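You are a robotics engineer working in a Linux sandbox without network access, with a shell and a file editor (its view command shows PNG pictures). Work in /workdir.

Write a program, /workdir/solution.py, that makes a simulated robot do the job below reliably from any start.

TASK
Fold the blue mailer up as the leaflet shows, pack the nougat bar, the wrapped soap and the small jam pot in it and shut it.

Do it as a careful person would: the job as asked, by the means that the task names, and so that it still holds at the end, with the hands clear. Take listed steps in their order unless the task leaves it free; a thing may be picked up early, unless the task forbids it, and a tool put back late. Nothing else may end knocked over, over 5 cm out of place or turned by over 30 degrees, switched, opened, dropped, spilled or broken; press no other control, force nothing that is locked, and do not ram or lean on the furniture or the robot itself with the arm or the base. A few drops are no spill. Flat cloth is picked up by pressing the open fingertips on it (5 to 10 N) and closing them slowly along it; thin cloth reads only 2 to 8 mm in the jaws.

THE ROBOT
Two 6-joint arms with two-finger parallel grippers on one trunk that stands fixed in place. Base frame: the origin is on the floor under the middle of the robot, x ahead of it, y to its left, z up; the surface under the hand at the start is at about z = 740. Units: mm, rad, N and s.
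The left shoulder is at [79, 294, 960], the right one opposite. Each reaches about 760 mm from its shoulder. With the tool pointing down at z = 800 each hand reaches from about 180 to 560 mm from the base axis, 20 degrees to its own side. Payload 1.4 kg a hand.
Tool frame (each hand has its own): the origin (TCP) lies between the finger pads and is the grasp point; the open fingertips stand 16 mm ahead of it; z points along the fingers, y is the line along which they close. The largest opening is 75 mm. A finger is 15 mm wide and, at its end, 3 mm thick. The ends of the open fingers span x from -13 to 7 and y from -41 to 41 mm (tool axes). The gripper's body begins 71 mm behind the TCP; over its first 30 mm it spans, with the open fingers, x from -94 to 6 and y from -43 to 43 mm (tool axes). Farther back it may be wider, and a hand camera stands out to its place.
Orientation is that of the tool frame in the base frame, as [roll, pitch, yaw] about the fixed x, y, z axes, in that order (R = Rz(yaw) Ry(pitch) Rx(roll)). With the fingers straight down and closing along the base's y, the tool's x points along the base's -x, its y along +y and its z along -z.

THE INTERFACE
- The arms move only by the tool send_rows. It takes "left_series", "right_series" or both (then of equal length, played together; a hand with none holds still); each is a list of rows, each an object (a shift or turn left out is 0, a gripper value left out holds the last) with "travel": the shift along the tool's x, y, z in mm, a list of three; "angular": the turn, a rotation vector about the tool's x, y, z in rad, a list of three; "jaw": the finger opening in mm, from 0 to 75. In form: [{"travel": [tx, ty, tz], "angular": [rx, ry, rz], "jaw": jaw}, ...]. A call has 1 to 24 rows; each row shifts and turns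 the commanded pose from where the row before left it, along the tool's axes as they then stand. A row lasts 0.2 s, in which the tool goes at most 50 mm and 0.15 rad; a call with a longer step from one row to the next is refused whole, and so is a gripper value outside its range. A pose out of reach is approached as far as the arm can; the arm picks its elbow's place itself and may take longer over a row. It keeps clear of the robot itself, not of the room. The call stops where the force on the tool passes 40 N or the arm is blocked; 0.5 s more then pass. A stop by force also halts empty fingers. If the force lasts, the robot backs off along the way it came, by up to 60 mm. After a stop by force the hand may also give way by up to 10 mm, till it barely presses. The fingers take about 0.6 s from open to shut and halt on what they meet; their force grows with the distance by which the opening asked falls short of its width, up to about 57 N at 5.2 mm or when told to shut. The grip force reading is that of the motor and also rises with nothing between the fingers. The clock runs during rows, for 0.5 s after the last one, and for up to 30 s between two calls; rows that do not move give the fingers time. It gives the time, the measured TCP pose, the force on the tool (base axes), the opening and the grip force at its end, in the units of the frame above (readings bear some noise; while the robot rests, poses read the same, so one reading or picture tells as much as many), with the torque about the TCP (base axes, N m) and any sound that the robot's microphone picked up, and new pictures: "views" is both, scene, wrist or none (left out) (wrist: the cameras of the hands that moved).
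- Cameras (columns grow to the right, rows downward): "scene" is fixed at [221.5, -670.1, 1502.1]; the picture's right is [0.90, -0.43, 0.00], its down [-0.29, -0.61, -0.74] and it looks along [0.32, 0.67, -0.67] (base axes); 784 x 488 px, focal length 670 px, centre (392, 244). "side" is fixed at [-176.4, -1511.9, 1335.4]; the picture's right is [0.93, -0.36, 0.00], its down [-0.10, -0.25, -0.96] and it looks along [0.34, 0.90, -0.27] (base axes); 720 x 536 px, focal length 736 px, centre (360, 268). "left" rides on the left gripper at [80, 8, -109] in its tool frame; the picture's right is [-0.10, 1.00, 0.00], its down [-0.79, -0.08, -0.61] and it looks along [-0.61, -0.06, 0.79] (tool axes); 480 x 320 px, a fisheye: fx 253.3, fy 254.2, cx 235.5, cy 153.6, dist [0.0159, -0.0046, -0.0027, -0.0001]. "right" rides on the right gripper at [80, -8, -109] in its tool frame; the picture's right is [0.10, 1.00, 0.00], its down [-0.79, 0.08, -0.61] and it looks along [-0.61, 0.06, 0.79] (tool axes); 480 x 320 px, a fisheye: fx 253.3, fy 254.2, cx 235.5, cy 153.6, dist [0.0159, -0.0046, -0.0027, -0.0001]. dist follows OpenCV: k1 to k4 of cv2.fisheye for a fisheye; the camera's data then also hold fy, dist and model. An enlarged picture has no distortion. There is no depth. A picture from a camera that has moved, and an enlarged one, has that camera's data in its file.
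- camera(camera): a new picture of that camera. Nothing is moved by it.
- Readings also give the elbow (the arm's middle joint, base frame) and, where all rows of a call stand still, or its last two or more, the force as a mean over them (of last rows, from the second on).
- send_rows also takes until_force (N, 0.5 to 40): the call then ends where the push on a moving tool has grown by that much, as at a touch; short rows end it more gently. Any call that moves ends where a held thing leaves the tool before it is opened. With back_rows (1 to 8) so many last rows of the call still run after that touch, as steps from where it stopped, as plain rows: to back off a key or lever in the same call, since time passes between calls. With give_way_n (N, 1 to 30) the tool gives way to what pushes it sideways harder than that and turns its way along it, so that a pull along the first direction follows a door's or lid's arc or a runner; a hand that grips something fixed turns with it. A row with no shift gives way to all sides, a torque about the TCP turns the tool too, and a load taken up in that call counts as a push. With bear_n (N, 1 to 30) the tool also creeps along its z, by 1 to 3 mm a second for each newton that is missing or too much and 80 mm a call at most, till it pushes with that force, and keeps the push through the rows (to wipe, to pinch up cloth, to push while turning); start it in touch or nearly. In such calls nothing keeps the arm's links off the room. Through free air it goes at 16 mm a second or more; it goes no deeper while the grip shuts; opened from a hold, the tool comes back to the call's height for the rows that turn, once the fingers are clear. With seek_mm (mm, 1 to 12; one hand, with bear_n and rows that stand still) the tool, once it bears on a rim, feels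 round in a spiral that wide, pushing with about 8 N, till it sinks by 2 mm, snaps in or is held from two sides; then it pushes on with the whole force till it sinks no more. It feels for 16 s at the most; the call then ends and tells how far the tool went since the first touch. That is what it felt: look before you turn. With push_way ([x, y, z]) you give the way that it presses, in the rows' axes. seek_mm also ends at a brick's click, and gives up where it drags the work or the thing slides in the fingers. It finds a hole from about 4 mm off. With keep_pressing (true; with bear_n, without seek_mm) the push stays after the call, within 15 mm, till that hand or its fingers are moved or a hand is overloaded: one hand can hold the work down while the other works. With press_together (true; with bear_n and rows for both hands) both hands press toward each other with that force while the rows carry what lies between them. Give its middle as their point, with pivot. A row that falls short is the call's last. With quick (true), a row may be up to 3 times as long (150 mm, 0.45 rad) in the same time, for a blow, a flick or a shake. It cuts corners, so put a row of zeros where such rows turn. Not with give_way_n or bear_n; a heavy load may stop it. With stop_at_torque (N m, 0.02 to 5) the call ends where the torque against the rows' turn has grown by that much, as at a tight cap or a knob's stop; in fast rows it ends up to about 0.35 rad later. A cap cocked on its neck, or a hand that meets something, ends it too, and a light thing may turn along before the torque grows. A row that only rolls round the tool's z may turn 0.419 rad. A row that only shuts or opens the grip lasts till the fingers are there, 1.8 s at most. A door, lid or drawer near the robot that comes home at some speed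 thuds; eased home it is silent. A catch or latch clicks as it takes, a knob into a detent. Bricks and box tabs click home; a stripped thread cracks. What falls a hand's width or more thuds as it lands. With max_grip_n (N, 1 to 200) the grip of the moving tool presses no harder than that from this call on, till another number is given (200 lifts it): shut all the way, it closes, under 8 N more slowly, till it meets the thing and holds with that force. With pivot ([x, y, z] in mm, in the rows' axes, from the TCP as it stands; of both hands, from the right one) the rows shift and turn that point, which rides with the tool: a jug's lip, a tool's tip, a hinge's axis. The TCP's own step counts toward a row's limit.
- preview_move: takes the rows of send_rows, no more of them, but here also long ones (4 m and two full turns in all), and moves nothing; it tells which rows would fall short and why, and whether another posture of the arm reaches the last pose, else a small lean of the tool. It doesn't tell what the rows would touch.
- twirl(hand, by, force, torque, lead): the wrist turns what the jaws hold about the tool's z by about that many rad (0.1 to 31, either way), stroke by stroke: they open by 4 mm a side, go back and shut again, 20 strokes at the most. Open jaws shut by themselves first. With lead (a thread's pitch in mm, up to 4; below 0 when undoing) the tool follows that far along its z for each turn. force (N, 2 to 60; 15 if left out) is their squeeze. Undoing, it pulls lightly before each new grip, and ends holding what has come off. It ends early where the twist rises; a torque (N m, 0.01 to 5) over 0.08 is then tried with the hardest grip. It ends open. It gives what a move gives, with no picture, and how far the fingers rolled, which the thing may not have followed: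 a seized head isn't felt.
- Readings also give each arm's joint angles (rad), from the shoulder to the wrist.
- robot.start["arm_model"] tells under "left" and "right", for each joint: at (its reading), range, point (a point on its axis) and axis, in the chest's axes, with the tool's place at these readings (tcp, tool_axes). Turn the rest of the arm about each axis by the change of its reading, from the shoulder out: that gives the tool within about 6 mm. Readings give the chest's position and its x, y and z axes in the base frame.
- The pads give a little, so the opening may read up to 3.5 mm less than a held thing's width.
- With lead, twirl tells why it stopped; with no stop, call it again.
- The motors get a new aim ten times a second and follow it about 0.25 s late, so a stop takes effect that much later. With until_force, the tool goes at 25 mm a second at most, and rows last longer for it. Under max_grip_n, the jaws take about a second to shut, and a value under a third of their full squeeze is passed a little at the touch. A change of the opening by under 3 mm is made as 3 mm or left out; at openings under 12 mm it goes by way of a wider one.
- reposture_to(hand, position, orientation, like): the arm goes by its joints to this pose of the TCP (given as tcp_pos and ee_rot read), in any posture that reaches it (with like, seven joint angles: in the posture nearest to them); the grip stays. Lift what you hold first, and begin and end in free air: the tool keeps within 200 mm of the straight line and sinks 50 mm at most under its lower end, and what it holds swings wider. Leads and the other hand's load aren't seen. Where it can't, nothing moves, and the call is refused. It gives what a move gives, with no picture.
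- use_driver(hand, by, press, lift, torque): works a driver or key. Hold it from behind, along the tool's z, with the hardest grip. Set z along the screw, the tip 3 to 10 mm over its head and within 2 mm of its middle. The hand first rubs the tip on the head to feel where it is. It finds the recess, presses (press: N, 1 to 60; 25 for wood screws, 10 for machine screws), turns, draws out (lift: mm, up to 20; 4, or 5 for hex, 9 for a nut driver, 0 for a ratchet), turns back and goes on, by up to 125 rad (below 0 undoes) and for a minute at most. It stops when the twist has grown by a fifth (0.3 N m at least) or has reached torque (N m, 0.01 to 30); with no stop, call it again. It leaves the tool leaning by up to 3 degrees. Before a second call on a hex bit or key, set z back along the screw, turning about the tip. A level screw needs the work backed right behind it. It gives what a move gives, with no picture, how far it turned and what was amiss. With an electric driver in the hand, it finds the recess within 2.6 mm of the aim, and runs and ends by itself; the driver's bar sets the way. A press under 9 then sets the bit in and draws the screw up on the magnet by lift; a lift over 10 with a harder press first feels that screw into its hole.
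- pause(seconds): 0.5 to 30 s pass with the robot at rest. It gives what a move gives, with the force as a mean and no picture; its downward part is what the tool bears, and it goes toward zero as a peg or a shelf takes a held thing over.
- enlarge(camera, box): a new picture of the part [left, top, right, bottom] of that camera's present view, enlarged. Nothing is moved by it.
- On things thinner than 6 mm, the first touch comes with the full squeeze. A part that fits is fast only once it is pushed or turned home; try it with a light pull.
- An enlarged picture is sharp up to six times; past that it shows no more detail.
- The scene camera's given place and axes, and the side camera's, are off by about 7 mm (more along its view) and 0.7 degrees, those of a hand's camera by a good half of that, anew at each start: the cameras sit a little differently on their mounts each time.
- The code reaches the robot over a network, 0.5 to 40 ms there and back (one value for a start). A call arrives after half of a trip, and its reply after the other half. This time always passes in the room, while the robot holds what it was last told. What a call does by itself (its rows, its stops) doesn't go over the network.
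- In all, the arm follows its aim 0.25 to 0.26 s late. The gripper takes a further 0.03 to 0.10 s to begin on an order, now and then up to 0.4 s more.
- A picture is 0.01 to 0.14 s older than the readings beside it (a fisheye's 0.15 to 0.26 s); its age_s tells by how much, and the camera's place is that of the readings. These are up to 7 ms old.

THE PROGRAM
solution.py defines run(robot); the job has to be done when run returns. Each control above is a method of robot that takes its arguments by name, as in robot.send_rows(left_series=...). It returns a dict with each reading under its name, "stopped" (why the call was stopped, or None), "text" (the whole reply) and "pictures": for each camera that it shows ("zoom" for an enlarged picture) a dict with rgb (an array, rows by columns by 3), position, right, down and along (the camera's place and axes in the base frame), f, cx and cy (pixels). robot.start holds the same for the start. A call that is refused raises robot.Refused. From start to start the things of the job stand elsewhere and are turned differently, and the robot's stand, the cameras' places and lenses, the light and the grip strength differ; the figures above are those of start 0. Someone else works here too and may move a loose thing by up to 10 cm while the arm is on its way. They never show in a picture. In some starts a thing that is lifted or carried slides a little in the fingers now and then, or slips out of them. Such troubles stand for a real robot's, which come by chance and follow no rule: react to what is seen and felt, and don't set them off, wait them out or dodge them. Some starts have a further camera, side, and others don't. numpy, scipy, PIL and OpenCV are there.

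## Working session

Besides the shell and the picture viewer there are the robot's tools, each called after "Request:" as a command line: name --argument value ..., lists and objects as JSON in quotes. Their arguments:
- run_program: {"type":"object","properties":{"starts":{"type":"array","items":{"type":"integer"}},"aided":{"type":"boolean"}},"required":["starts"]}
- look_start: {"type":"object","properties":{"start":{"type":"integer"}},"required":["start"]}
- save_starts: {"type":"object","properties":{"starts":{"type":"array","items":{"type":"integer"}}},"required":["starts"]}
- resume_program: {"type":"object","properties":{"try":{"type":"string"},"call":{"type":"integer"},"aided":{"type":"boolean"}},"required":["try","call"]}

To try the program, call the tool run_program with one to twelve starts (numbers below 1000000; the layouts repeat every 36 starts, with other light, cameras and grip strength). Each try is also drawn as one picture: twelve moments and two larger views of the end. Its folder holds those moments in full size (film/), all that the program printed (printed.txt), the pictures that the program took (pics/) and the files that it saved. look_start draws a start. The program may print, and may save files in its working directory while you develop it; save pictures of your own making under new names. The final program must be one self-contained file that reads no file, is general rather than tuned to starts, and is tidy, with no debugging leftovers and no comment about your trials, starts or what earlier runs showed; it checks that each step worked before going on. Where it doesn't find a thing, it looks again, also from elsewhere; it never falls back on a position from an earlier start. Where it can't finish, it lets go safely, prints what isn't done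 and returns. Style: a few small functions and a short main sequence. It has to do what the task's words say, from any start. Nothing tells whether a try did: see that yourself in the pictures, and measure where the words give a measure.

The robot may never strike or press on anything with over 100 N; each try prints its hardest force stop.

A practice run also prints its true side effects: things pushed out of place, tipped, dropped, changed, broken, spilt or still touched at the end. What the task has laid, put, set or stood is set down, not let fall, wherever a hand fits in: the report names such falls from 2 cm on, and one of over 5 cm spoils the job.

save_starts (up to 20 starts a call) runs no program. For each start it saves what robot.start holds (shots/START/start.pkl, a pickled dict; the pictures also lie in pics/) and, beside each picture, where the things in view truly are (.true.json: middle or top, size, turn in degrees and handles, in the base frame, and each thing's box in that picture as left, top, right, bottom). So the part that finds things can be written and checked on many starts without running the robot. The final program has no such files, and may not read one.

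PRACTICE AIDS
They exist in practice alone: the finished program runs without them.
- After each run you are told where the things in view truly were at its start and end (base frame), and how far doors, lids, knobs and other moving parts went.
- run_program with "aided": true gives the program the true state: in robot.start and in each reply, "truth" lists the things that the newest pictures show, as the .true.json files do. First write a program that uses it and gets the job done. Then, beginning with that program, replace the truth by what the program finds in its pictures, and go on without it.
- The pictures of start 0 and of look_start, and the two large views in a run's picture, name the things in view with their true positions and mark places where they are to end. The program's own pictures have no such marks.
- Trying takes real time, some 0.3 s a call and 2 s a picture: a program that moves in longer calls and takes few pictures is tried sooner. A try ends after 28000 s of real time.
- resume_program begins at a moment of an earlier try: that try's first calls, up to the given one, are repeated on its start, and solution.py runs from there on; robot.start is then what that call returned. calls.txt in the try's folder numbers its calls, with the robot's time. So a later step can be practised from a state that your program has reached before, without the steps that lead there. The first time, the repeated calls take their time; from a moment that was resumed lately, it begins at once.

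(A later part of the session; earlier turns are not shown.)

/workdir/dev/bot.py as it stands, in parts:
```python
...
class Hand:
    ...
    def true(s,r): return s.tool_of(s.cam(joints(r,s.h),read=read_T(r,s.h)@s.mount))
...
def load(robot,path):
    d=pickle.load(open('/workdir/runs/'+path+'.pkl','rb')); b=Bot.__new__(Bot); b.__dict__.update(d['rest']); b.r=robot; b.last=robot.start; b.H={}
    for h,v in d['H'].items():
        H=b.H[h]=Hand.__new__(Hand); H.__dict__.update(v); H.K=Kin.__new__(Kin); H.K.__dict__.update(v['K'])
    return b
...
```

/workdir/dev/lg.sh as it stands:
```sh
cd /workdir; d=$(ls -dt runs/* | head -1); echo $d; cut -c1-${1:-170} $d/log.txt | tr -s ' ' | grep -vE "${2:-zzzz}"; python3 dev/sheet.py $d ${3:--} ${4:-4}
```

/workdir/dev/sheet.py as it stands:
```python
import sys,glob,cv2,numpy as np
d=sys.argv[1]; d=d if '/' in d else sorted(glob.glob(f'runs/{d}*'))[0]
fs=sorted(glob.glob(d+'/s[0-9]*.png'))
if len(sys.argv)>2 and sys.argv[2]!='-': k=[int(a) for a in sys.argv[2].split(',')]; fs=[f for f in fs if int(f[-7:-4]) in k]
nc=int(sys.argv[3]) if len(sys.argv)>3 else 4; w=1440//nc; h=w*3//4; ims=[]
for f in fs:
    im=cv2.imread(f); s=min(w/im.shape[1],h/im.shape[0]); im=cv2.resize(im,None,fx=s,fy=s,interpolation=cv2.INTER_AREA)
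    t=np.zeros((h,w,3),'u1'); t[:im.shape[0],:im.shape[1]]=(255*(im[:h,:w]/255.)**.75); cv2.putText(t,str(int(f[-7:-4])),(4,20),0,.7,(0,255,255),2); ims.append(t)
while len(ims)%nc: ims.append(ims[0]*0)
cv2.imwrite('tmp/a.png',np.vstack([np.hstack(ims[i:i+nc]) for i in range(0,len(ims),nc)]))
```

Request:
resume_program --try "011_start6" --call 34 --aided true

```text
start 6: the program ran to its end; ended at 109 s after 36 calls; force stops 0; side effects: gift mailer is still touched; picture: runs/014_start6/film.png
truly, at the start (base frame, mm): blue mailer middle [442.0, -148.0, 741.0], turned -97.0 degrees; nougat bar middle [647.0, 109.0, 748.0], turned 25.0 degrees; blue mailer inside top [446.0, -148.0, 743.0], turned -97.0 degrees; wrapped soap middle [545.0, 145.0, 750.0], turned 156.0 degrees; small jam pot middle [462.0, 127.0, 755.0], turned -52.0 degrees; blue mailer front wall middle [356.0, -137.0, 741.0], turned to -0.0 degrees (shut 90.0, open 0.0); blue mailer right front ear middle [343.0, -251.0, 741.0], turned to -0.0 degrees (shut 90.0, open 0.0); blue mailer left front ear middle [372.0, -23.0, 741.0], turned to -0.0 degrees (shut 90.0, open 0.0); blue mailer right outer wall middle [426.0, -271.0, 741.0], turned to -0.0 degrees (shut 90.0, open 0.0); blue mailer left outer wall middle [458.0, -25.0, 741.0], turned to -0.0 degrees (shut 90.0, open 0.0); blue mailer right wall top middle [422.0, -304.0, 741.0], turned to 0.0 degrees (shut 90.0, open 0.0); blue mailer left wall top middle [462.0, 9.0, 741.0], turned to -0.0 degrees (shut 90.0, open 0.0); blue mailer right inner wall middle [418.0, -337.0, 741.0], turned to 0.0 degrees (shut 90.0, open 0.0); blue mailer back wall middle [529.0, -159.0, 741.0], turned to -0.0 degrees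 (shut 90.0, open 0.0); blue mailer left inner wall middle [466.0, 42.0, 741.0], turned to 0.0 degrees (shut 90.0, open 0.0); blue mailer right back ear middle [513.0, -272.0, 741.0], turned to 0.0 degrees (shut 90.0, open 0.0)
truly, at the end (base frame, mm): blue mailer middle [451.0, -151.0, 741.0], turned -95.0 degrees; nougat bar middle [647.0, 109.0, 748.0], turned 25.0 degrees; blue mailer inside top [455.0, -152.0, 743.0], turned -95.0 degrees; wrapped soap middle [545.0, 145.0, 750.0], turned 156.0 degrees; small jam pot middle [462.0, 127.0, 755.0], turned -52.0 degrees; blue mailer front wall middle [365.0, -144.0, 742.0], turned to 0.1 degrees (shut 90.0, open 0.0); blue mailer left outer wall middle [461.0, -28.0, 742.0], turned to 0.0 degrees (shut 90.0, open 0.0); blue mailer back wall middle [538.0, -158.0, 741.0], turned to -0.0 degrees (shut 90.0, open 0.0); blue mailer right front ear middle [357.0, -259.0, 742.0], turned to 0.0 degrees (shut 90.0, open 0.0); blue mailer left front ear middle [375.0, -30.0, 742.0], turned to 0.0 degrees (shut 90.0, open 0.0); blue mailer left wall top middle [464.0, 6.0, 742.0], turned to -0.0 degrees (shut 90.0, open 0.0); blue mailer left back ear middle [546.0, -44.0, 742.0], turned to 0.0 degrees (shut 90.0, open 0.0); blue mailer right outer wall middle [441.0, -275.0, 742.0], turned to 0.0 degrees (shut 90.0, open 0.0); blue mailer left inner wall middle [467.0, 39.0, 742.0], turned to -0.0 degrees (shut 90.0, open 0.0); blue mailer right wall top middle [439.0, -309.0, 742.0], turned to -0.0 degrees (shut 90.0, open 0.0); blue mailer right back ear middle [527.0, -273.0, 742.0], turned to 0.0 degrees (shut 90.0, open 0.0)
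truly, parts that move: blue mailer front wall turns from 90 (shut) to 0 (open) degrees: -0 at the start, -0 to 8.2 on the way, 0.1 at the end; blue mailer right front ear turns from 90 (shut) to 0 (open) degrees: -0 at the start, -0 to -0 on the way, 0 at the end; blue mailer left front ear turns from 90 (shut) to 0 (open) degrees: -0 at the start, -0 to -0 on the way, 0 at the end; blue mailer right outer wall turns from 90 (shut) to 0 (open) degrees: -0 at the start, -0 to -0 on the way, 0 at the end; blue mailer left outer wall turns from 90 (shut) to 0 (open) degrees: -0 at the start, -0 to -0 on the way, 0 at the end; blue mailer right wall top turns from 90 (shut) to 0 (open) degrees: 0 at the start, 0 to 0 on the way, -0 at the end; blue mailer left wall top turns from 90 (shut) to 0 (open) degrees: -0 at the start, -0 to -0 on the way, -0 at the end; blue mailer right inner wall turns from 90 (shut) to 0 (open) degrees: 0 at the start, 0 to 0 on the way, 0 at the end
```

```bash
sh /workdir/dev/lg.sh 150 'orient' 1,2,3,4,5,6,8,10,12,14,15,16 4
```

```text
runs/014_start6
35 l 56.2 to [-12. 35. 60.] err [ 0.2 -0.5 0.3] F [ 5. -2.7 -1. ] w 55.1 
36 l 57.9 to [-12. 35. -5.] err [-0.4 -1.2 9.6] F [-1.7 4.2 12.9] w 55.1 
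 refit [ 450.9 -148.2 740. ] -7.5
38 r 61.0 to [-150. -30. 60.] err [-0.9 0.3 -0.4] F [0.8 1.4 1.8] w 0.0 
39 r 64.1 to [-114. -30. -6.] err [-1.3 -0.7 -0.6] F [-2.9 -0.2 -1.5] w 0.0 
 SNAP 1 blue m[443.0, -150.0, 741.0] yaw-97.0 tilt0
41 r 65.7 to [-107.7 -30. 10.2] err [-5.4 -3.4 -4.3] F [-0.4 -0.3 -4.7] w 0.0 
 SNAP 2 fw=8 blue m[445.0, -151.0, 741.0] yaw-96.0 tilt0
43 r 66.9 to [-105.4 -30. 19. ] err [-0.4 1. -0.9] F [-0.3 -0.5 -3.5] w 0.0 
 SNAP 3 blue m[446.0, -152.0, 741.0] yaw-96.0 tilt0
45 r 68.0 to [-101.5 -30. 27.2] err [-0.5 -0.3 -0.9] F [-0.3 0.7 -3.4] w 0.0 
 SNAP 4 blue m[446.0, -152.0, 741.0] yaw-96.0 tilt0
47 r 69.2 to [-90.4 -30. 35.1] err [-0.3 -0.1 0. ] F [-0.9 1.1 -2. ] w 0.0 
 SNAP 5 blue m[446.0, -152.0, 741.0] yaw-96.0 tilt0
49 r 70.4 to [-80.5 -30. 42.8] err [-0.8 -0.1 -1.2] F [-0. 0.8 -1.8] w 0.0 
 SNAP 6 blue m[446.0, -152.0, 741.0] yaw-96.0 tilt0
51 r 72.0 to [-104.9 -30. 5.9] err [-0.6 0.3 0. ] F [-0.4 -1. 3.1] w 0.0 
 SNAP 7 blue m[446.0, -152.0, 741.0] yaw-96.0 tilt0
53 r 74.7 to [-68.9 -30. 47.6] err [ 1.1 -0.6 -0.3] F [-0.3 0.7 -3.7] w 0.0 
 SNAP 8 blue m[446.0, -152.0, 741.0] yaw-96.0 tilt0
55 r 76.2 to [-102.1 -30. 18.3] err [0. 1.2 0.4] F [ 0.4 -1.3 2.2] w 0.0 
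 SNAP 9 blue m[446.0, -152.0, 741.0] yaw-96.0 tilt0
57 r 78.8 to [-56.5 -30. 49.2] err [-0.1 1.2 -2.7] F [-1.1 1.1 -1.3] w 0.0 
 SNAP 10 blue m[446.0, -152.0, 741.0] yaw-96.0 tilt0
59 r 80.4 to [-96.1 -30. 29.5] err [ 0.1 0.5 -0.2] F [ 1.7 2. -1.3] w 0.0 
 SNAP 11 blue m[446.0, -152.0, 741.0] yaw-96.0 tilt0
61 r 83.0 to [-44.1 -30. 47.6] err [0.1 2.2 0.1] F [-2. -1.2 -1.1] w 0.0 
 SNAP 12 blue m[446.0, -152.0, 741.0] yaw-96.0 tilt0
63 r 84.6 to [-87.4 -30. 38.8] err [ 0.4 0.9 -0.6] F [ 2.3 1.9 -3.1] w 0.0 
 SNAP 13 blue m[446.0, -152.0, 741.0] yaw-96.0 tilt0
65 r 87.2 to [-32.5 -30. 42.8] err [-3.5 -2.4 -0.9] F [-17.4 -5.5 12.8] w 0.0 
 SNAP 14 blue m[451.0, -151.0, 741.0] yaw-95.0 tilt0
67 r 88.8 to [-76.7 -30. 45.5] err [ 2.3 1.4 -1.1] F [ 1.3 1.3 -2.1] w 0.0 
 SNAP 15 blue m[451.0, -151.0, 741.0] yaw-95.0 tilt0
 SNAP 16 blue m[451.0, -151.0, 741.0] yaw-95.0 tilt0
```

View /workdir/tmp/a.png

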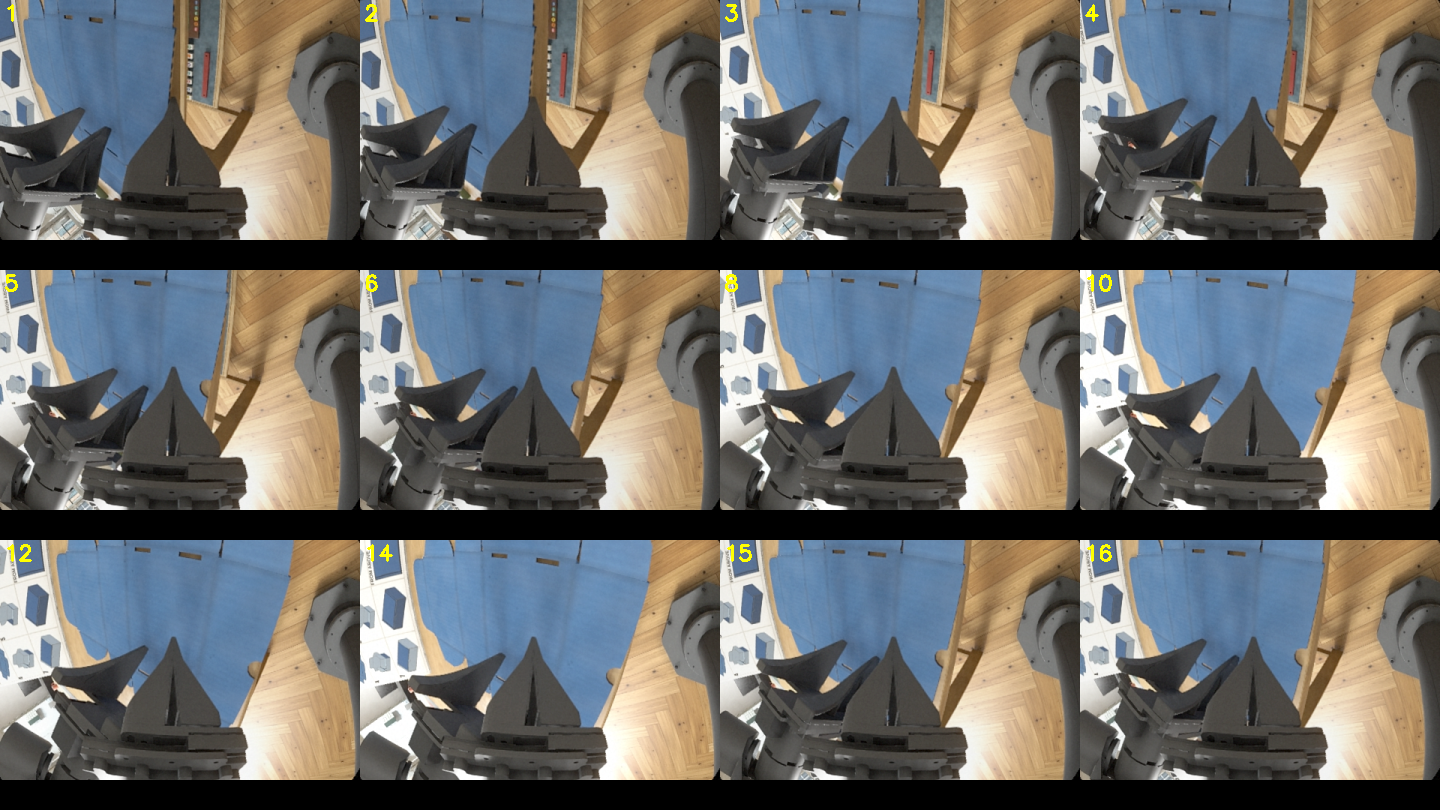

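```bash
cd /workdir; ls; ls dev runs; wc dev/*
```

```text
dev
pics
runs
shots
solution.py
start0
tmp
dev:
base0.py
bot.py
bot0.py
calib1.py
calib2.py
calib3.py
calib4.py
core.py
help.py
lg.sh
mk.sh
sheet.py
vis.py

runs:
003_start0
004_start0
005_start8
006_start1
006_start14
006_start25
007_start1
008_start1
009_start1
010_start1
011_start6
012_start6
013_start6
014_start6
   41   122  2130 dev/base0.py
  120   495  8066 dev/bot.py
   18    56  1006 dev/bot0.py
   40   119  2613 dev/calib1.py
   27    88  1409 dev/calib2.py
   25    79  1361 dev/calib3.py
   24    65  1163 dev/calib4.py
   98   285  5140 dev/core.py
   26   139  1760 dev/help.py
    1    27   158 dev/lg.sh
    1    10    79 dev/mk.sh
   10    58   771 dev/sheet.py
   48   132  2716 dev/vis.py
  479  1675 28372 total
```

```bash
cd /workdir; cat dev/core.py dev/vis.py
```

```text
import numpy as np, cv2, pickle, json
from scipy.spatial.transform import Rotation as Rot
np.set_printoptions(precision=1,suppress=True,linewidth=200)
D=np.radians; deg=np.degrees; norm=np.linalg.norm
def vec(*a): return np.array(a,float)
def unit(v): v=np.asarray(v,float); return v/norm(v)
def rv(v): return cv2.Rodrigues(np.asarray(v,float))[0]
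def logm(R): return Rot.from_matrix(R).as_rotvec()
def Rz(a): return rv([0,0,a])
def Ry(a): return rv([0,a,0])
def Rx(a): return rv([a,0,0])
def T_(R=None,p=None):
    T=np.eye(4)
    if R is not None: T[:3,:3]=R
    if p is not None: T[:3,3]=p
    return T
def inv(T): return T_(T[:3,:3].T,-T[:3,:3].T@T[:3,3])
def ap(T,P): return np.asarray(P,float)@T[:3,:3].T+T[:3,3]
def about(p,w):
    R=rv(w); return T_(R,p-R@p)
DOWN=np.diag([-1.,1,-1])
TABLE=740.; TH=2.5
# name: parent, hinge point, hinge axis, outline (flat, mailer frame; z=0 is the mid-plane)
def _panels():
    P={'base':(None,None,None,[(-56.5,-93.3),(56.5,-93.3),(56.5,93.3),(-56.5,93.3)]),
       'front':('base',(-56.5,0),(0,1),[(-56.5,-91),(-56.5,91),(-117.7,91),(-117.7,10),(-111,8),(-107.5,0),(-111,-8),(-117.7,-10),(-117.7,-91)]),
       'back':('base',(56.5,0),(0,-1),[(56.5,-91),(117.7,-91),(117.7,91),(56.5,91)]),
       'lid':('back',(117.7,0),(0,-1),[(117.7,-82),(227.5,-82),(227.5,82),(117.7,82)]),
       'tuck':('lid',(227.5,0),(0,-1),[(227.5,-78),(262,-78),(270,-76),(277,-71),(281,-64),(282.5,-57),(282.5,57),(281,64),(277,71),(270,76),(262,78),(227.5,78)])}
    for n,s in(('L',1),('R',-1)):
        m=lambda pts:[(u,s*v) for u,v in pts]
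        ear=[(60.3,89.9),(115.3,89.9),(113.5,118),(100,143.3),(64,143.3),(60.3,139.5)]
        P['fear'+n]=('front',(0,s*89.9),(s,0),m([(-u,v) for u,v in ear]))
        P['bear'+n]=('back',(0,s*89.9),(s,0),m(ear))
        P['outer'+n]=('base',(0,s*93.3),(s,0),m([(-56.5,93.3),(56.5,93.3),(58,98),(58,154.3),(-58,154.3),(-58,98)]))
        P['top'+n]=('outer'+n,(0,s*154.3),(s,0),m([(-54,154.3),(54,154.3),(54,161.1),(-54,161.1)]))
        P['inner'+n]=('top'+n,(0,s*161.1),(s,0),m([(-54,161.1),(54,161.1),(51,221.3),(-51,221.3)]))
        P['wing'+n]=('lid',(0,s*82),(s,0),m([(121,82),(221,82),(202.5,135),(167,135),(147,122.5),(132,108.5),(124,96)]))
    return P
PANELS=_panels()
def frames(ang):
    F={'base':np.eye(4)}
    for n,(par,p,a,_) in PANELS.items():
        if par: F[n]=F[par]@about(vec(*p,0),vec(*a,0)*D(ang.get(n,0)))
    return F
def box_T(x,y,yaw): return T_(Rz(yaw),[x,y,TABLE+TH/2])
def cam_T(c): return T_(np.stack([c['right'],c['down'],c['along']],1),c['position'])
def project(c,Pc):
    x,y,z=Pc[...,0],Pc[...,1],Pc[...,2]
    if c.get('model')=='fisheye':
        r=np.maximum(np.hypot(x,y),1e-9); t=np.arctan2(r,z); k=c['dist']; t2=t*t
        s=t*(1+t2*(k[0]+t2*(k[1]+t2*(k[2]+t2*k[3]))))/r
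    else: s=1/np.maximum(z,1e-3)
    return np.stack([c['cx']+c['f']*x*s,c['cy']+c.get('fy',c['f'])*y*s],-1)
def sample(im,uv):
    uv=np.asarray(uv,'f4')-.5
    return cv2.remap(im,uv[...,0],uv[...,1],cv2.INTER_LINEAR,borderMode=cv2.BORDER_REPLICATE)
def inside(poly,P):
    poly=np.asarray(poly,float); a=poly; b=np.roll(poly,-1,0); x=P[:,0,None]; y=P[:,1,None]
    c=((a[:,1]>y)!=(b[:,1]>y))&(x<(b[:,0]-a[:,0])*(y-a[:,1])/(b[:,1]-a[:,1]+1e-12)+a[:,0])
    return c.sum(1)%2==1
def outline(step=5):
    out=[]
    for n,(_,_,_,poly) in PANELS.items():
        poly=np.array(poly,float)
        for a,b in zip(poly,np.roll(poly,-1,0)):
            L=norm(b-a); k=int(L//step)
            if k<1: continue
            t=(b-a)/L; nn=vec(t[1],-t[0]); P=a+(b-a)*((np.arange(k)+.5)/k)[:,None]
            if inside(poly,P[:1]+nn*.3)[0]: nn=-nn
            free=np.ones(k,bool)
            for m,(_,_,_,q) in PANELS.items():
                for dd in(1,6): free&=~inside(q,P+nn*dd)
            out+=[(n,*p,*nn) for p in P[free]]
    return [o[0] for o in out],np.array([o[1:3] for o in out]),np.array([o[3:] for o in out])
class Kin:
    def __init__(s,start,h):
        m=start['arm_model'][h]; i=[0,1,3,4,5,6]; o=np.array(start['chest position'])
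        s.q0=np.array(m['at'])[i]; s.lim=np.array(m['range'])[i]; s.pt=np.array(m['point'])[i]+o
        s.ax=np.array([unit(a) for a in np.array(m['axis'])[i]])
        s.T0=T_(Rot.from_matrix(np.array(m['tool_axes']).T).as_matrix(),np.array(m['tcp'])+o)
    def fk(s,q,full=False):
        T=np.eye(4); P=[];A=[]
        for i in range(6):
            P.append(ap(T,s.pt[i])); A.append(T[:3,:3]@s.ax[i]); T=T@about(s.pt[i],s.ax[i]*(q[i]-s.q0[i]))
        T=T@s.T0
        return (T,np.array(P),np.array(A)) if full else T
    def ik(s,T,q):
        q=np.array(q,float)
        for _ in range(40):
            F,P,A=s.fk(q,True); e=np.r_[T[:3,3]-F[:3,3],200*logm(T[:3,:3]@F[:3,:3].T)]
            if norm(e)<.05: break
            J=np.vstack([np.cross(A,F[:3,3]-P).T,200*A.T])
            dq=np.linalg.solve(J.T@J+25*np.eye(6),J.T@e)
            q=np.clip(q+dq*min(1,.5/max(abs(dq).max(),1e-9)),s.lim[:,0],s.lim[:,1])
        return q,norm(e)
def joints(r,h): return np.array(r[h+'_joint angles'])[[0,1,3,4,5,6]]
def read_T(r,h): return T_(Rot.from_euler('xyz',r[h+'_ee_rot']).as_matrix(),r[h+'_tcp_pos'])
OUT_N,OUT_P,OUT_D=outline()
def smooth(c,s=.6): return cv2.GaussianBlur(c['rgb'].astype('f4'),(0,0),s)
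def blueness(f): return (f[...,2]-f[...,0])/(f.sum(-1)+30)
def gn(res,x,n=3):
    for _ in range(n):
        r=res(x); J=np.stack([(res(x+1e-2*d)-r)/1e-2 for d in np.eye(len(x))],1)
        x=x-np.linalg.lstsq(J,r,rcond=None)[0]
    return x,J.T@J
def top_view(c,T,x0,y0,w,h,px,z=TABLE+TH):
    x,y=np.meshgrid(x0+px*np.arange(w),y0+px*np.arange(h))
    Pc=ap(inv(T),np.stack([x,y,0*x+z],-1)); uv=project(c,Pc); H,W=c['rgb'].shape[:2]
    ok=(Pc[...,2]>.3*norm(Pc,axis=-1))&(uv[...,0]>1)&(uv[...,0]<W-1)&(uv[...,1]>1)&(uv[...,1]<H-1)
    return sample(smooth(c),uv),ok
def find_blank(views,yaws,near=None):
    px=5.; x0,y0=(-150,-850) if near is None else (near[0]-400,near[1]-400); w,h=(240,300) if near is None else (161,161)
    ev=np.zeros((h,w),'f4')
    for c,T in views:
        f,ok=top_view(c,T,x0,y0,w,h,px); b=blueness(f); ev+=ok*((b>.1)*1.-(b<-.08))
    best=(-1e9,)
    for a in yaws:
        t=np.zeros((133,133),'u1')
        for _,_,_,poly in PANELS.values(): cv2.fillPoly(t,[np.round((np.array(poly)@Rz(a)[:2,:2].T/px+66)*16).astype('i4')],1,shift=4)
        t=2.*t-cv2.dilate(t,np.ones((9,9),'u1'))
        m=cv2.matchTemplate(ev,t.astype('f4'),cv2.TM_CCORR); j,i=np.unravel_index(m.argmax(),m.shape)
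        best=max(best,(m[j,i]/(t>0).sum(),x0+px*(i+66),y0+px*(j+66),a))
    return best
def edge_search(c,f,uv,n,rng):
    H,W=f.shape[:2]; s=np.arange(-rng-3,rng+3.01,.5); U=uv[:,None]+n[:,None]*s[None,:,None]
    F=sample(f,U); b=blueness(F); ok=(U[...,0]>2)&(U[...,0]<W-2)&(U[...,1]>2)&(U[...,1]<H-2)
    g=np.where((b[:,:-12]>.08)&(b[:,12:]<-.05)&ok[:,:-12]&ok[:,12:],b[:,4:-8]-b[:,8:-4],0); k=g.argmax(1)
    d=F[...,2]-F[...,0]; seg=np.take_along_axis(d,k[:,None]+np.arange(13),1)
    fr=np.clip((seg-seg[:,-1:])/(seg[:,:1]-seg[:,-1:]+1e-6),0,1)
    return uv+n*(s[k]+.5*(fr.sum(1)-.5))[:,None],g.max(1)>.05
def nudge(T,x): return T@T_(rv(x[:3]/200),x[3:6])
def fit_flat(c,T,ranges=(16,10,6,4,3,3)):
    f=smooth(c); z=np.full((len(OUT_P),1),TH/2); P=np.c_[OUT_P,z]
    for rng in ranges:
        pr=lambda Q,T=T:project(c,ap(inv(T),Q))
        uv=pr(P); n=(pr(np.c_[OUT_P+OUT_D[:,::-1]*[1,-1],z])-uv)[:,::-1]*[1,-1]; n/=norm(n,axis=1)[:,None]+1e-9
        n*=np.sign(((pr(np.c_[OUT_P+OUT_D,z])-uv)*n).sum(1))[:,None]
        tgt,g=edge_search(c,f,uv,n,rng)
        if g.sum()<40: return None
        err=lambda x:((pr(P[g],nudge(T,x))-tgt[g])*n[g]).sum(1)
        x=np.zeros(6)
        for _ in range(4):
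            w=1/np.sqrt(1+(err(x)/max(.4,rng/6))**2); x,Hs=gn(lambda x:np.r_[w*err(x),x*.01],x,1)
        e=abs(err(x)); T=nudge(T,x)
    return (T,Hs) if np.median(e)<.5 else None
```

```bash
cd /workdir; cat dev/bot.py dev/help.py dev/mk.sh dev/lg.sh
```

```text
LOG=open('log.txt','w')
def log(*a): print(*a,file=LOG,flush=True)
SAG=D(np.array([0,.06,0,.46,.3,0])); 
CAL_SD=np.r_[200*D(np.array([.5,.7,.7,3,2,4])),[200*D(.3)]*3,[6]*3,[200*D(.4)]*3,[10]*3]
TIP=vec(5,1.5,13.6)
class Hand:
    def __init__(s,start,h):
        s.h=h; s.side=1 if h=='left' else -1; s.K=Kin(start,h); s.cmd=read_T(start,h); s.q=joints(start,h); s.jaw=75
        s.mount=inv(s.cmd)@cam_T(start['pictures'][h]); s.x=np.zeros(18); s.shift=np.zeros(3)
    def sag(s,q):
        T,P,A=s.K.fk(q,True); g=ap(T,[-44,0,-100])*.7+P[5]*.35+P[4]*.45
        return SAG*np.array([np.cross(g-1.5*P[i],[0,0,-9.81e-3])@A[i] for i in range(6)])
    def cam(s,q,x=None,read=None,sag=None):
        x=s.x if x is None else x
        T=s.K.fk(q+x[:6]/200+(s.sag(q) if sag is None else sag))
        T=T@s.mount if read is None else T@inv(s.K.fk(q))@read
        return about(s.K.pt[0],x[12:15]/200)@T_(None,x[15:])@nudge(T,x[6:12])
    def tool_of(s,C): return C@inv(s.mount)@T_(None,s.shift)
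    def true(s,r): return s.tool_of(s.cam(joints(r,s.h),read=read_T(r,s.h)@s.mount))
    def solve(s,T,q):
        C=T
        for _ in range(3):
            q,e=s.K.ik(C,q); C=T@inv(s.tool_of(s.cam(q)))@s.K.fk(q)
        return C,q,e
def tip_shift(c,T,jaw):
    f=smooth(c,1.); b=blueness(f); found=[]
    P=np.array([[TIP[0],sg*(jaw/2+TIP[1]),TIP[2]] for sg in(-1,1)])
    for u,v in project(c,ap(inv(T),P)).astype(int):
        x0,y0=max(0,u-55),max(0,v-55); w=b[y0:v+75,x0:u+55]
        m=cv2.morphologyEx((w<.55*np.median(w[:12])).astype('u1'),cv2.MORPH_OPEN,np.ones((3,3),'u1'))
        lab=cv2.connectedComponents(m)[1]; ids=lab[-1][lab[-1]>0]
        if not len(ids): return None
        ys,xs=np.nonzero(lab==np.bincount(ids).argmax()); top=ys.min()
        found.append([x0+xs[ys<top+5].mean()+.5,y0+top])
    res=lambda x:(project(c,ap(inv(T),P+x))-found).ravel()
    x,_=gn(res,np.zeros(3)); log('  tips',x,res(x))
    return x if abs(res(x)).max()<3 and norm(x)<14 else None
class Bot:
    def __init__(s,robot):
        s.r=robot; s.last=robot.start; s.H={h:Hand(robot.start,h) for h in('left','right')}; s.obs=[]; s.box=None; s.n=0; s.cams=robot.start['pictures']
    def pose(s,h): return s.H[h].true(s.last)
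    def aim(s,h):
        H=s.H[h]; q,_=H.K.ik(H.cmd,H.q); return H.tool_of(H.cam(q))
    def run(s,paths,jaw={},step=40,turn=.13,**kw):
        """paths: hand -> list of true poses (same length); played together"""
        cur={h:s.aim(h) for h in paths}; seq={h:[] for h in paths}
        for k in range(len(next(iter(paths.values())))):
            n=1
            for h in paths:
                E=inv(cur[h])@paths[h][k]; n=max(n,int(np.ceil(max(norm(E[:3,3])/step,norm(logm(E[:3,:3]))/turn))))
            for h in paths:
                A,B=cur[h],paths[h][k]; w=logm(A[:3,:3].T@B[:3,:3])
                seq[h]+=[T_(A[:3,:3]@rv(w*i/n),A[:3,3]+(B-A)[:3,3]*i/n) for i in range(1,n+1)]; cur[h]=B
        N=len(seq[h])
        for i in range(0,N,24):
            args={}
            for h in paths:
                H=s.H[h]; rows=[]
                for T in seq[h][i:i+24]:
                    C,H.q,e=H.solve(T,H.q); E=inv(H.cmd)@C; H.cmd=C
                    if e>2: log('  unreachable',h,T[:3,3],round(e,1),H.q)
                    rows.append({'travel':E[:3,3].tolist(),'angular':logm(E[:3,:3]).tolist(),**({'jaw':float(jaw[h])} if h in jaw else {})})
                args[h+'_series']=rows
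            s.last=s.r.send_rows(**args,**(kw if i+24>=N else {k:v for k,v in kw.items() if k!='views'})); s.n+=1
            extra=[l for l in s.last['text'].split('\n') if not any(k in l for k in('clock','tcp_pos','ee_rot','_force','mean force','_torque','grip_width','joint angles','elbow','allow a turn','chest'))]
            if extra: log('   TEXT',extra)
            if s.last['stopped'] or 'out of reach' in s.last['text']:
                for h in paths: s.H[h].cmd=read_T(s.last,h); s.H[h].q=joints(s.last,h)
                break
        for h in paths:
            if h in jaw: s.H[h].jaw=jaw[h]
            M=s.pose(h); B=inv(s.B()) if s.box is not None else np.eye(4)
            log(s.n,h[0],s.last['clock'],'to',ap(B@cur[h],[0,0,16])+[0,0,TH/2],'err',B[:3,:3]@(M-cur[h])[:3,3],'F',B[:3,:3]@s.last[h+'_contact_force'],'w',s.last[h+'_grip_width'],s.last['stopped'] or '',s.last.get('sound',''))
        return s.last
    def go(s,h,*Ts,jaw=None,**kw): return s.run({h:list(Ts) or [s.aim(h)]},{} if jaw is None else {h:jaw},**kw)
    def B(s): return box_T(*s.box)
    def cam(s,h,r): return s.H[h].cam(joints(r,h),read=cam_T(r['pictures'][h]))
    def observe_flat(s,h,r):
        c=r['pictures'][h]; T=s.cam(h,r); box=s.box
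        if sum(o[0]==h for o in s.obs)<2: box=find_blank([(c,T)],s.box[2]+D(np.arange(-10,10.1,2)),s.box)[1:]
        fit=fit_flat(c,inv(box_T(*box))@T)
        if fit is None: log('no fit',h); return False
        q=joints(r,h); cov=np.linalg.inv(fit[1])*.4+np.diag([.6]*3+[.7]*3)**2
        s.obs.append((h,q,cam_T(c),s.H[h].sag(q),fit[0],np.linalg.cholesky(np.linalg.inv(cov)).T))
        def res(X,raw=False):
            out=[]; Bi=inv(box_T(X[0],X[1],X[2]/200))
            for h,q,rd,sg,M,W in s.obs:
                E=inv(M)@Bi@s.H[h].cam(q,X[3:21] if h=='left' else X[21:],rd,sg); e=np.r_[200*logm(E[:3,:3]),E[:3,3]]; out+=list(e if raw else W@e)
            return np.array(out) if raw else np.r_[out,X[3:]/np.tile(CAL_SD,2)]
        X=np.r_[s.box[:2],s.box[2]*200,s.H['left'].x,s.H['right'].x]; e0=res(X,True)[-6:]
        X,_=gn(res,X,2); s.box=vec(X[0],X[1],X[2]/200); s.H['left'].x=X[3:21]; s.H['right'].x=X[21:]
        log('  cal',h,'pre',e0,'post',res(X,True)[-6:],'box',s.box[:2],round(deg(s.box[2]),2)); return True
def tool_R(az,lean=0,side=0,roll=0): return Rz(az)@Ry(-D(lean))@Rx(D(side))@Rz(D(roll))@DOWN
def calibrate(b):
    st=b.r.start; sc,*box=find_blank([(c,cam_T(c)) for c in st['pictures'].values()],D(np.arange(-70,71,3))); b.box=np.array(box); log('blank',sc,box)
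    for h in('left','right'): b.observe_flat(h,st)
    for h,o in(('right','left'),('left','right')):
        H=b.H[h]; b.go(o,T_(DOWN,[270,-H.side*330,960])); c=ap(b.B(),[30,0,0]); d=c[:2]-H.K.pt[0][:2]; az=np.arctan2(d[1],d[0])
        for lean,side,roll,z in((10,0,0,170),(10,20,70,120),(35,0,60,130),(40,-15,-10,90),(30,10,-70,130),(0,-20,-70,110),(0,0,0,70)):
            for extra in range(0,60,5):
                R=tool_R(az,lean+extra,side,roll); T=T_(R,c+[0,0,z]-R@[0,0,1]*[1,1,0]*z)
                if H.K.ik(T,H.q)[1]<1: break
            b.go(h,T); r=b.go(h,views='wrist'); b.observe_flat(h,r)
        z=b.r.enlarge(camera=h,box=[150,90,330,170])['pictures']['zoom']; b.n+=1
        H.shift=tip_shift(z,inv(read_T(r,h))@cam_T(z),r[h+'_grip_width'])
        b.go(h,T_(DOWN,[290,H.side*250,950]))
def save(b,name):
    pickle.dump({'H':{h:dict(H.__dict__,K=dict(H.K.__dict__)) for h,H in b.H.items()},'rest':{k:v for k,v in b.__dict__.items() if k not in('r','H','last','obs')}},open(name+'.pkl','wb')); log('SAVED',name,'at call',b.n)
def load(robot,path):
    d=pickle.load(open('/workdir/runs/'+path+'.pkl','rb')); b=Bot.__new__(Bot); b.__dict__.update(d['rest']); b.r=robot; b.last=robot.start; b.H={}
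    for h,v in d['H'].items():
        H=b.H[h]=Hand.__new__(Hand); H.__dict__.update(v); H.K=Kin.__new__(Kin); H.K.__dict__.update(v['K'])
    return b
def truth(r):
    sh=lambda n:''.join(w[0] for w in n.split()[2:])
    return ' '.join(f"{sh(t['name'])}={t['now']:.0f}" for t in r.get('truth',[]) if 'now' in t and abs(t['now'])>.5)+' '+' '.join(f"{t['name'][:6]}{t['centre']} yaw{t['yaw']} tilt{t['tilt']}" for t in r.get('truth',[]) if t['name']=='blue mailer')
def snap(b,cam='side',half=170,at=(0,0,40)):
    c=b.cams[cam]; P=ap(b.B(),at); u,v=project(c,ap(inv(cam_T(c)),P)); k=half*c['f']/norm(P-c['position']); H,W=c['rgb'].shape[:2]
    r=b.r.enlarge(camera=cam,box=[max(0,int(u-k*W/H)),max(0,int(v-k)),min(W,int(u+k*W/H)),min(H,int(v+k))]); b.n+=1
    b.k=getattr(b,'k',0)+1; cv2.imwrite(f's{b.k:03d}.png',r['pictures']['zoom']['rgb'][...,::-1]); log('   SNAP',b.k,truth(r)); return r
def at(R,pt,P): return T_(R,np.asarray(P,float)-R@np.asarray(pt,float))
def orient(b,h,z,y,P=(0,0,30),sign=None):
    """tool axes from directions in the box frame; returns R in box frame"""
    z=unit(z); y=unit(np.asarray(y,float)-z*(z@y)); H=b.H[h]; best=None
    for sg in ((1,-1) if sign is None else (sign,)):
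        R=np.stack([np.cross(sg*y,z),sg*y,z],1); T=b.B()@at(R,(0,0,16),P)
        d=T[:2,3]-H.K.pt[0][:2]; q0=vec(-H.side*np.arctan2(d[1],d[0]),.5,1.5,1,1.57,0)
        q,e=H.K.ik(T,q0); c=e*10+abs(q[5])
        if best is None or c<best[0]: best=(c,R,q,e)
    log('   orient',h,'x',best[1][:,0],'q',best[2],'e',round(best[3],1)); return best[1]
def tip(b,h,R,*Ps,pt=(0,0,16),**kw):
    return b.go(h,*[b.B()@at(R,pt,vec(*P)-[0,0,TH/2]) for P in Ps],**kw)
def wsnap(b,h,box=None):
    r=b.r.enlarge(camera=h,box=box) if box else b.r.camera(camera=h); b.n+=1
    b.k=getattr(b,'k',0)+1; cv2.imwrite(f's{b.k:03d}.png',r['pictures']['zoom' if box else h]['rgb'][...,::-1]); log('   SNAP',b.k,truth(r)); return r
def ang(r,name):
    for t in r.get('truth',[]):
        if t['name']=='blue mailer '+name: return t['now']
def refit(b,h,r=None,ranges=(16,10,6,4,3,3)):
    if r is None: r=b.r.camera(camera=h); b.n+=1; r={**b.last,**r}
    C=b.cam(h,r); fit=fit_flat(r['pictures'][h],inv(b.B())@C,ranges)
    if fit is None: log('refit failed'); return
    P=fit[0]; c=ap(inv(P),[0,0,0]); M=C@inv(P); b.box=vec(*M[:2,3],np.arctan2(M[1,0],M[0,0])); log('   refit',M[:3,3],round(deg(b.box[2]),1))
def arc(hinge,out,r,a,off=0):
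    """point at radius r along a panel folded by a about a hinge through 'hinge', off = distance outside of it"""
    o=vec(*out,0); a=D(a); return vec(*hinge)+o*(r*np.cos(a)+off*np.sin(a))+vec(0,0,r*np.sin(a)-off*np.cos(a))
cd /workdir; cat dev/core.py dev/vis.py dev/bot.py dev/help.py - > solution.py
cd /workdir; d=$(ls -dt runs/* | head -1); echo $d; cut -c1-${1:-170} $d/log.txt | tr -s ' ' | grep -vE "${2:-zzzz}"; python3 dev/sheet.py $d ${3:--} ${4:-4}
```

View /workdir/start0/pics/000_scene.png

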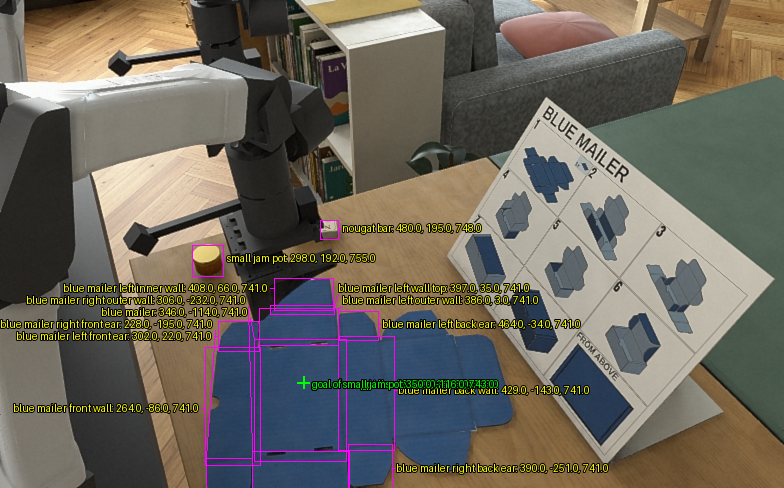

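```bash
cd /workdir; ls tmp shots/0 shots/0/pics; python3 - <<'E'
import json,glob
for s in range(36):
    t={}
    for f in glob.glob(f'shots/{s}/pics/*.true.json'):
        j=json.load(open(f))
        for o in (j if isinstance(j,list) else j.get('things',[])): t[o['name']]=o
    m=t.get('blue mailer')
    def g(n):
        o=[v for k,v in t.items() if n in k]
        return (tuple(round(x) for x in (o[0].get('centre') or o[0].get('top'))[:2]),round(o[0].get('yaw',0))) if o else None
    print(s,m and ([round(x) for x in m['centre'][:2]],round(m['yaw']+90)),g('nougat'),g('soap'),g('jam'),'side' if glob.glob(f'shots/{s}/pics/*side*') else '')
E
```

```text
shots/0:
pics
start.pkl

shots/0/pics:
000_left.json
000_left.png
000_left.true.json
000_right.json
000_right.png
000_right.true.json
000_scene.json
000_scene.png
000_scene.true.json
000_side.json
000_side.png
000_side.true.json

tmp:
a.png
b.png
cal1.pkl
cal14.pkl
cal25.pkl
fing.py
geo.py
m0.png
m1.png
m2.png
mont.py
rect.py
0 ([346, -114], -19) ((480, 195), 162) ((369, 214), 94) ((298, 192), 128) side
1 ([357, -116], 0) ((606, 113), 103) ((484, 109), -23) ((332, 160), -97) side
2 ([333, -110], 1) ((518, 203), -71) ((417, 172), 162) ((238, 189), 41) side
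3 ([326, -225], 9) ((386, 136), 98) ((327, 90), 95) ((241, 167), -102) side
4 ([441, -288], -25) ((515, 36), 166) ((416, -19), 17) ((340, 20), 104) side
5 ([448, -145], 14) ((642, 175), -28) ((467, 172), 91) ((606, 101), 90) side
6 ([442, -148], -7) ((647, 109), 25) ((545, 145), 156) ((462, 127), -52) side
7 ([463, -234], -8) ((375, 46), 15) ((508, 44), -66) ((357, 123), -169) side
8 ([456, -181], -5) ((486, 140), 116) ((684, 50), 136) ((680, 146), -144) side
9 ([318, -105], -38) ((407, 189), -56) ((219, 210), 26) ((326, 184), -81) side
10 ([474, -308], -27) ((711, -30), 100) ((497, 14), 66) ((417, -14), -51) side
11 ([442, -174], -11) ((494, 120), 67) ((675, 66), 96) ((560, 26), -177) side
12 ([382, -133], 5) ((709, 197), -157) ((549, 117), 129) ((385, 209), 110) side
13 ([434, -195], -11) ((609, 118), 167) ((506, 79), -102) ((393, 58), 103) side
14 ([340, -13], 5) ((656, 179), 156) ((426, 208), -96) ((552, 200), -74) side
15 ([395, -182], -15) ((430, 151), -146) ((596, 156), 19) ((519, 116), -74) side
16 ([425, -99], -29) ((448, 190), 6) ((566, 181), -170) ((300, 142), -18) side
17 ([449, -270], -27) ((525, 37), 130) ((680, -16), 54) ((420, 53), 148) side
18 ([336, -187], 20) ((547, 151), 19) ((360, 107), 169) ((275, 160), -59) side
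19 ([381, -303], 19) ((452, -13), -91) ((354, 19), -147) ((553, 20), 0) side
20 ([453, -168], 16) ((361, 110), 152) ((556, 84), -143) ((401, 185), -101) side
21 ([482, -168], 31) ((624, 104), 9) ((482, 64), -88) ((396, 137), -25) side
22 ([390, -164], 33) ((546, 125), 122) ((418, 125), 22) ((300, 171), -115) side
23 ([476, -27], -33) ((618, 273), -73) ((621, 179), 69) ((426, 239), 30) side
24 ([468, -321], 19) ((713, 8), 112) ((512, 6), 34) ((486, 124), 117) side
25 ([378, -53], 18) ((436, 246), -145) ((343, 228), -178) ((263, 235), 93) side
26 ([363, -165], 0) ((685, 118), 179) ((355, 151), -17) ((492, 150), -62) side
27 ([424, -146], 50) ((572, 187), 148) ((340, 123), 9) ((447, 122), -174) side
28 ([446, -189], 17) ((519, 48), -75) ((701, 28), -56) ((445, 53), -178) side
29 ([480, -230], 7) ((700, 3), -179) ((390, 33), -30) ((517, 113), 152) side
30 ([416, -180], 18) ((581, 104), -57) ((493, 86), -165) ((389, 103), 106) side
31 ([470, -162], 25) ((624, 239), 172) ((580, 126), -58) ((476, 186), 5) side
32 ([352, -162], -12) ((567, 146), -50) ((366, 173), -132) ((274, 244), 48) side
33 ([352, -233], -22) ((465, 32), 20) ((586, 8), 45) ((321, 22), 31) side
34 ([350, -266], 13) ((335, 14), 176) ((580, 0), 98) ((492, 96), -47) side
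35 ([425, -181], -11) ((761, 147), -63) ((453, 91), -162) ((591, 83), -2) side
```

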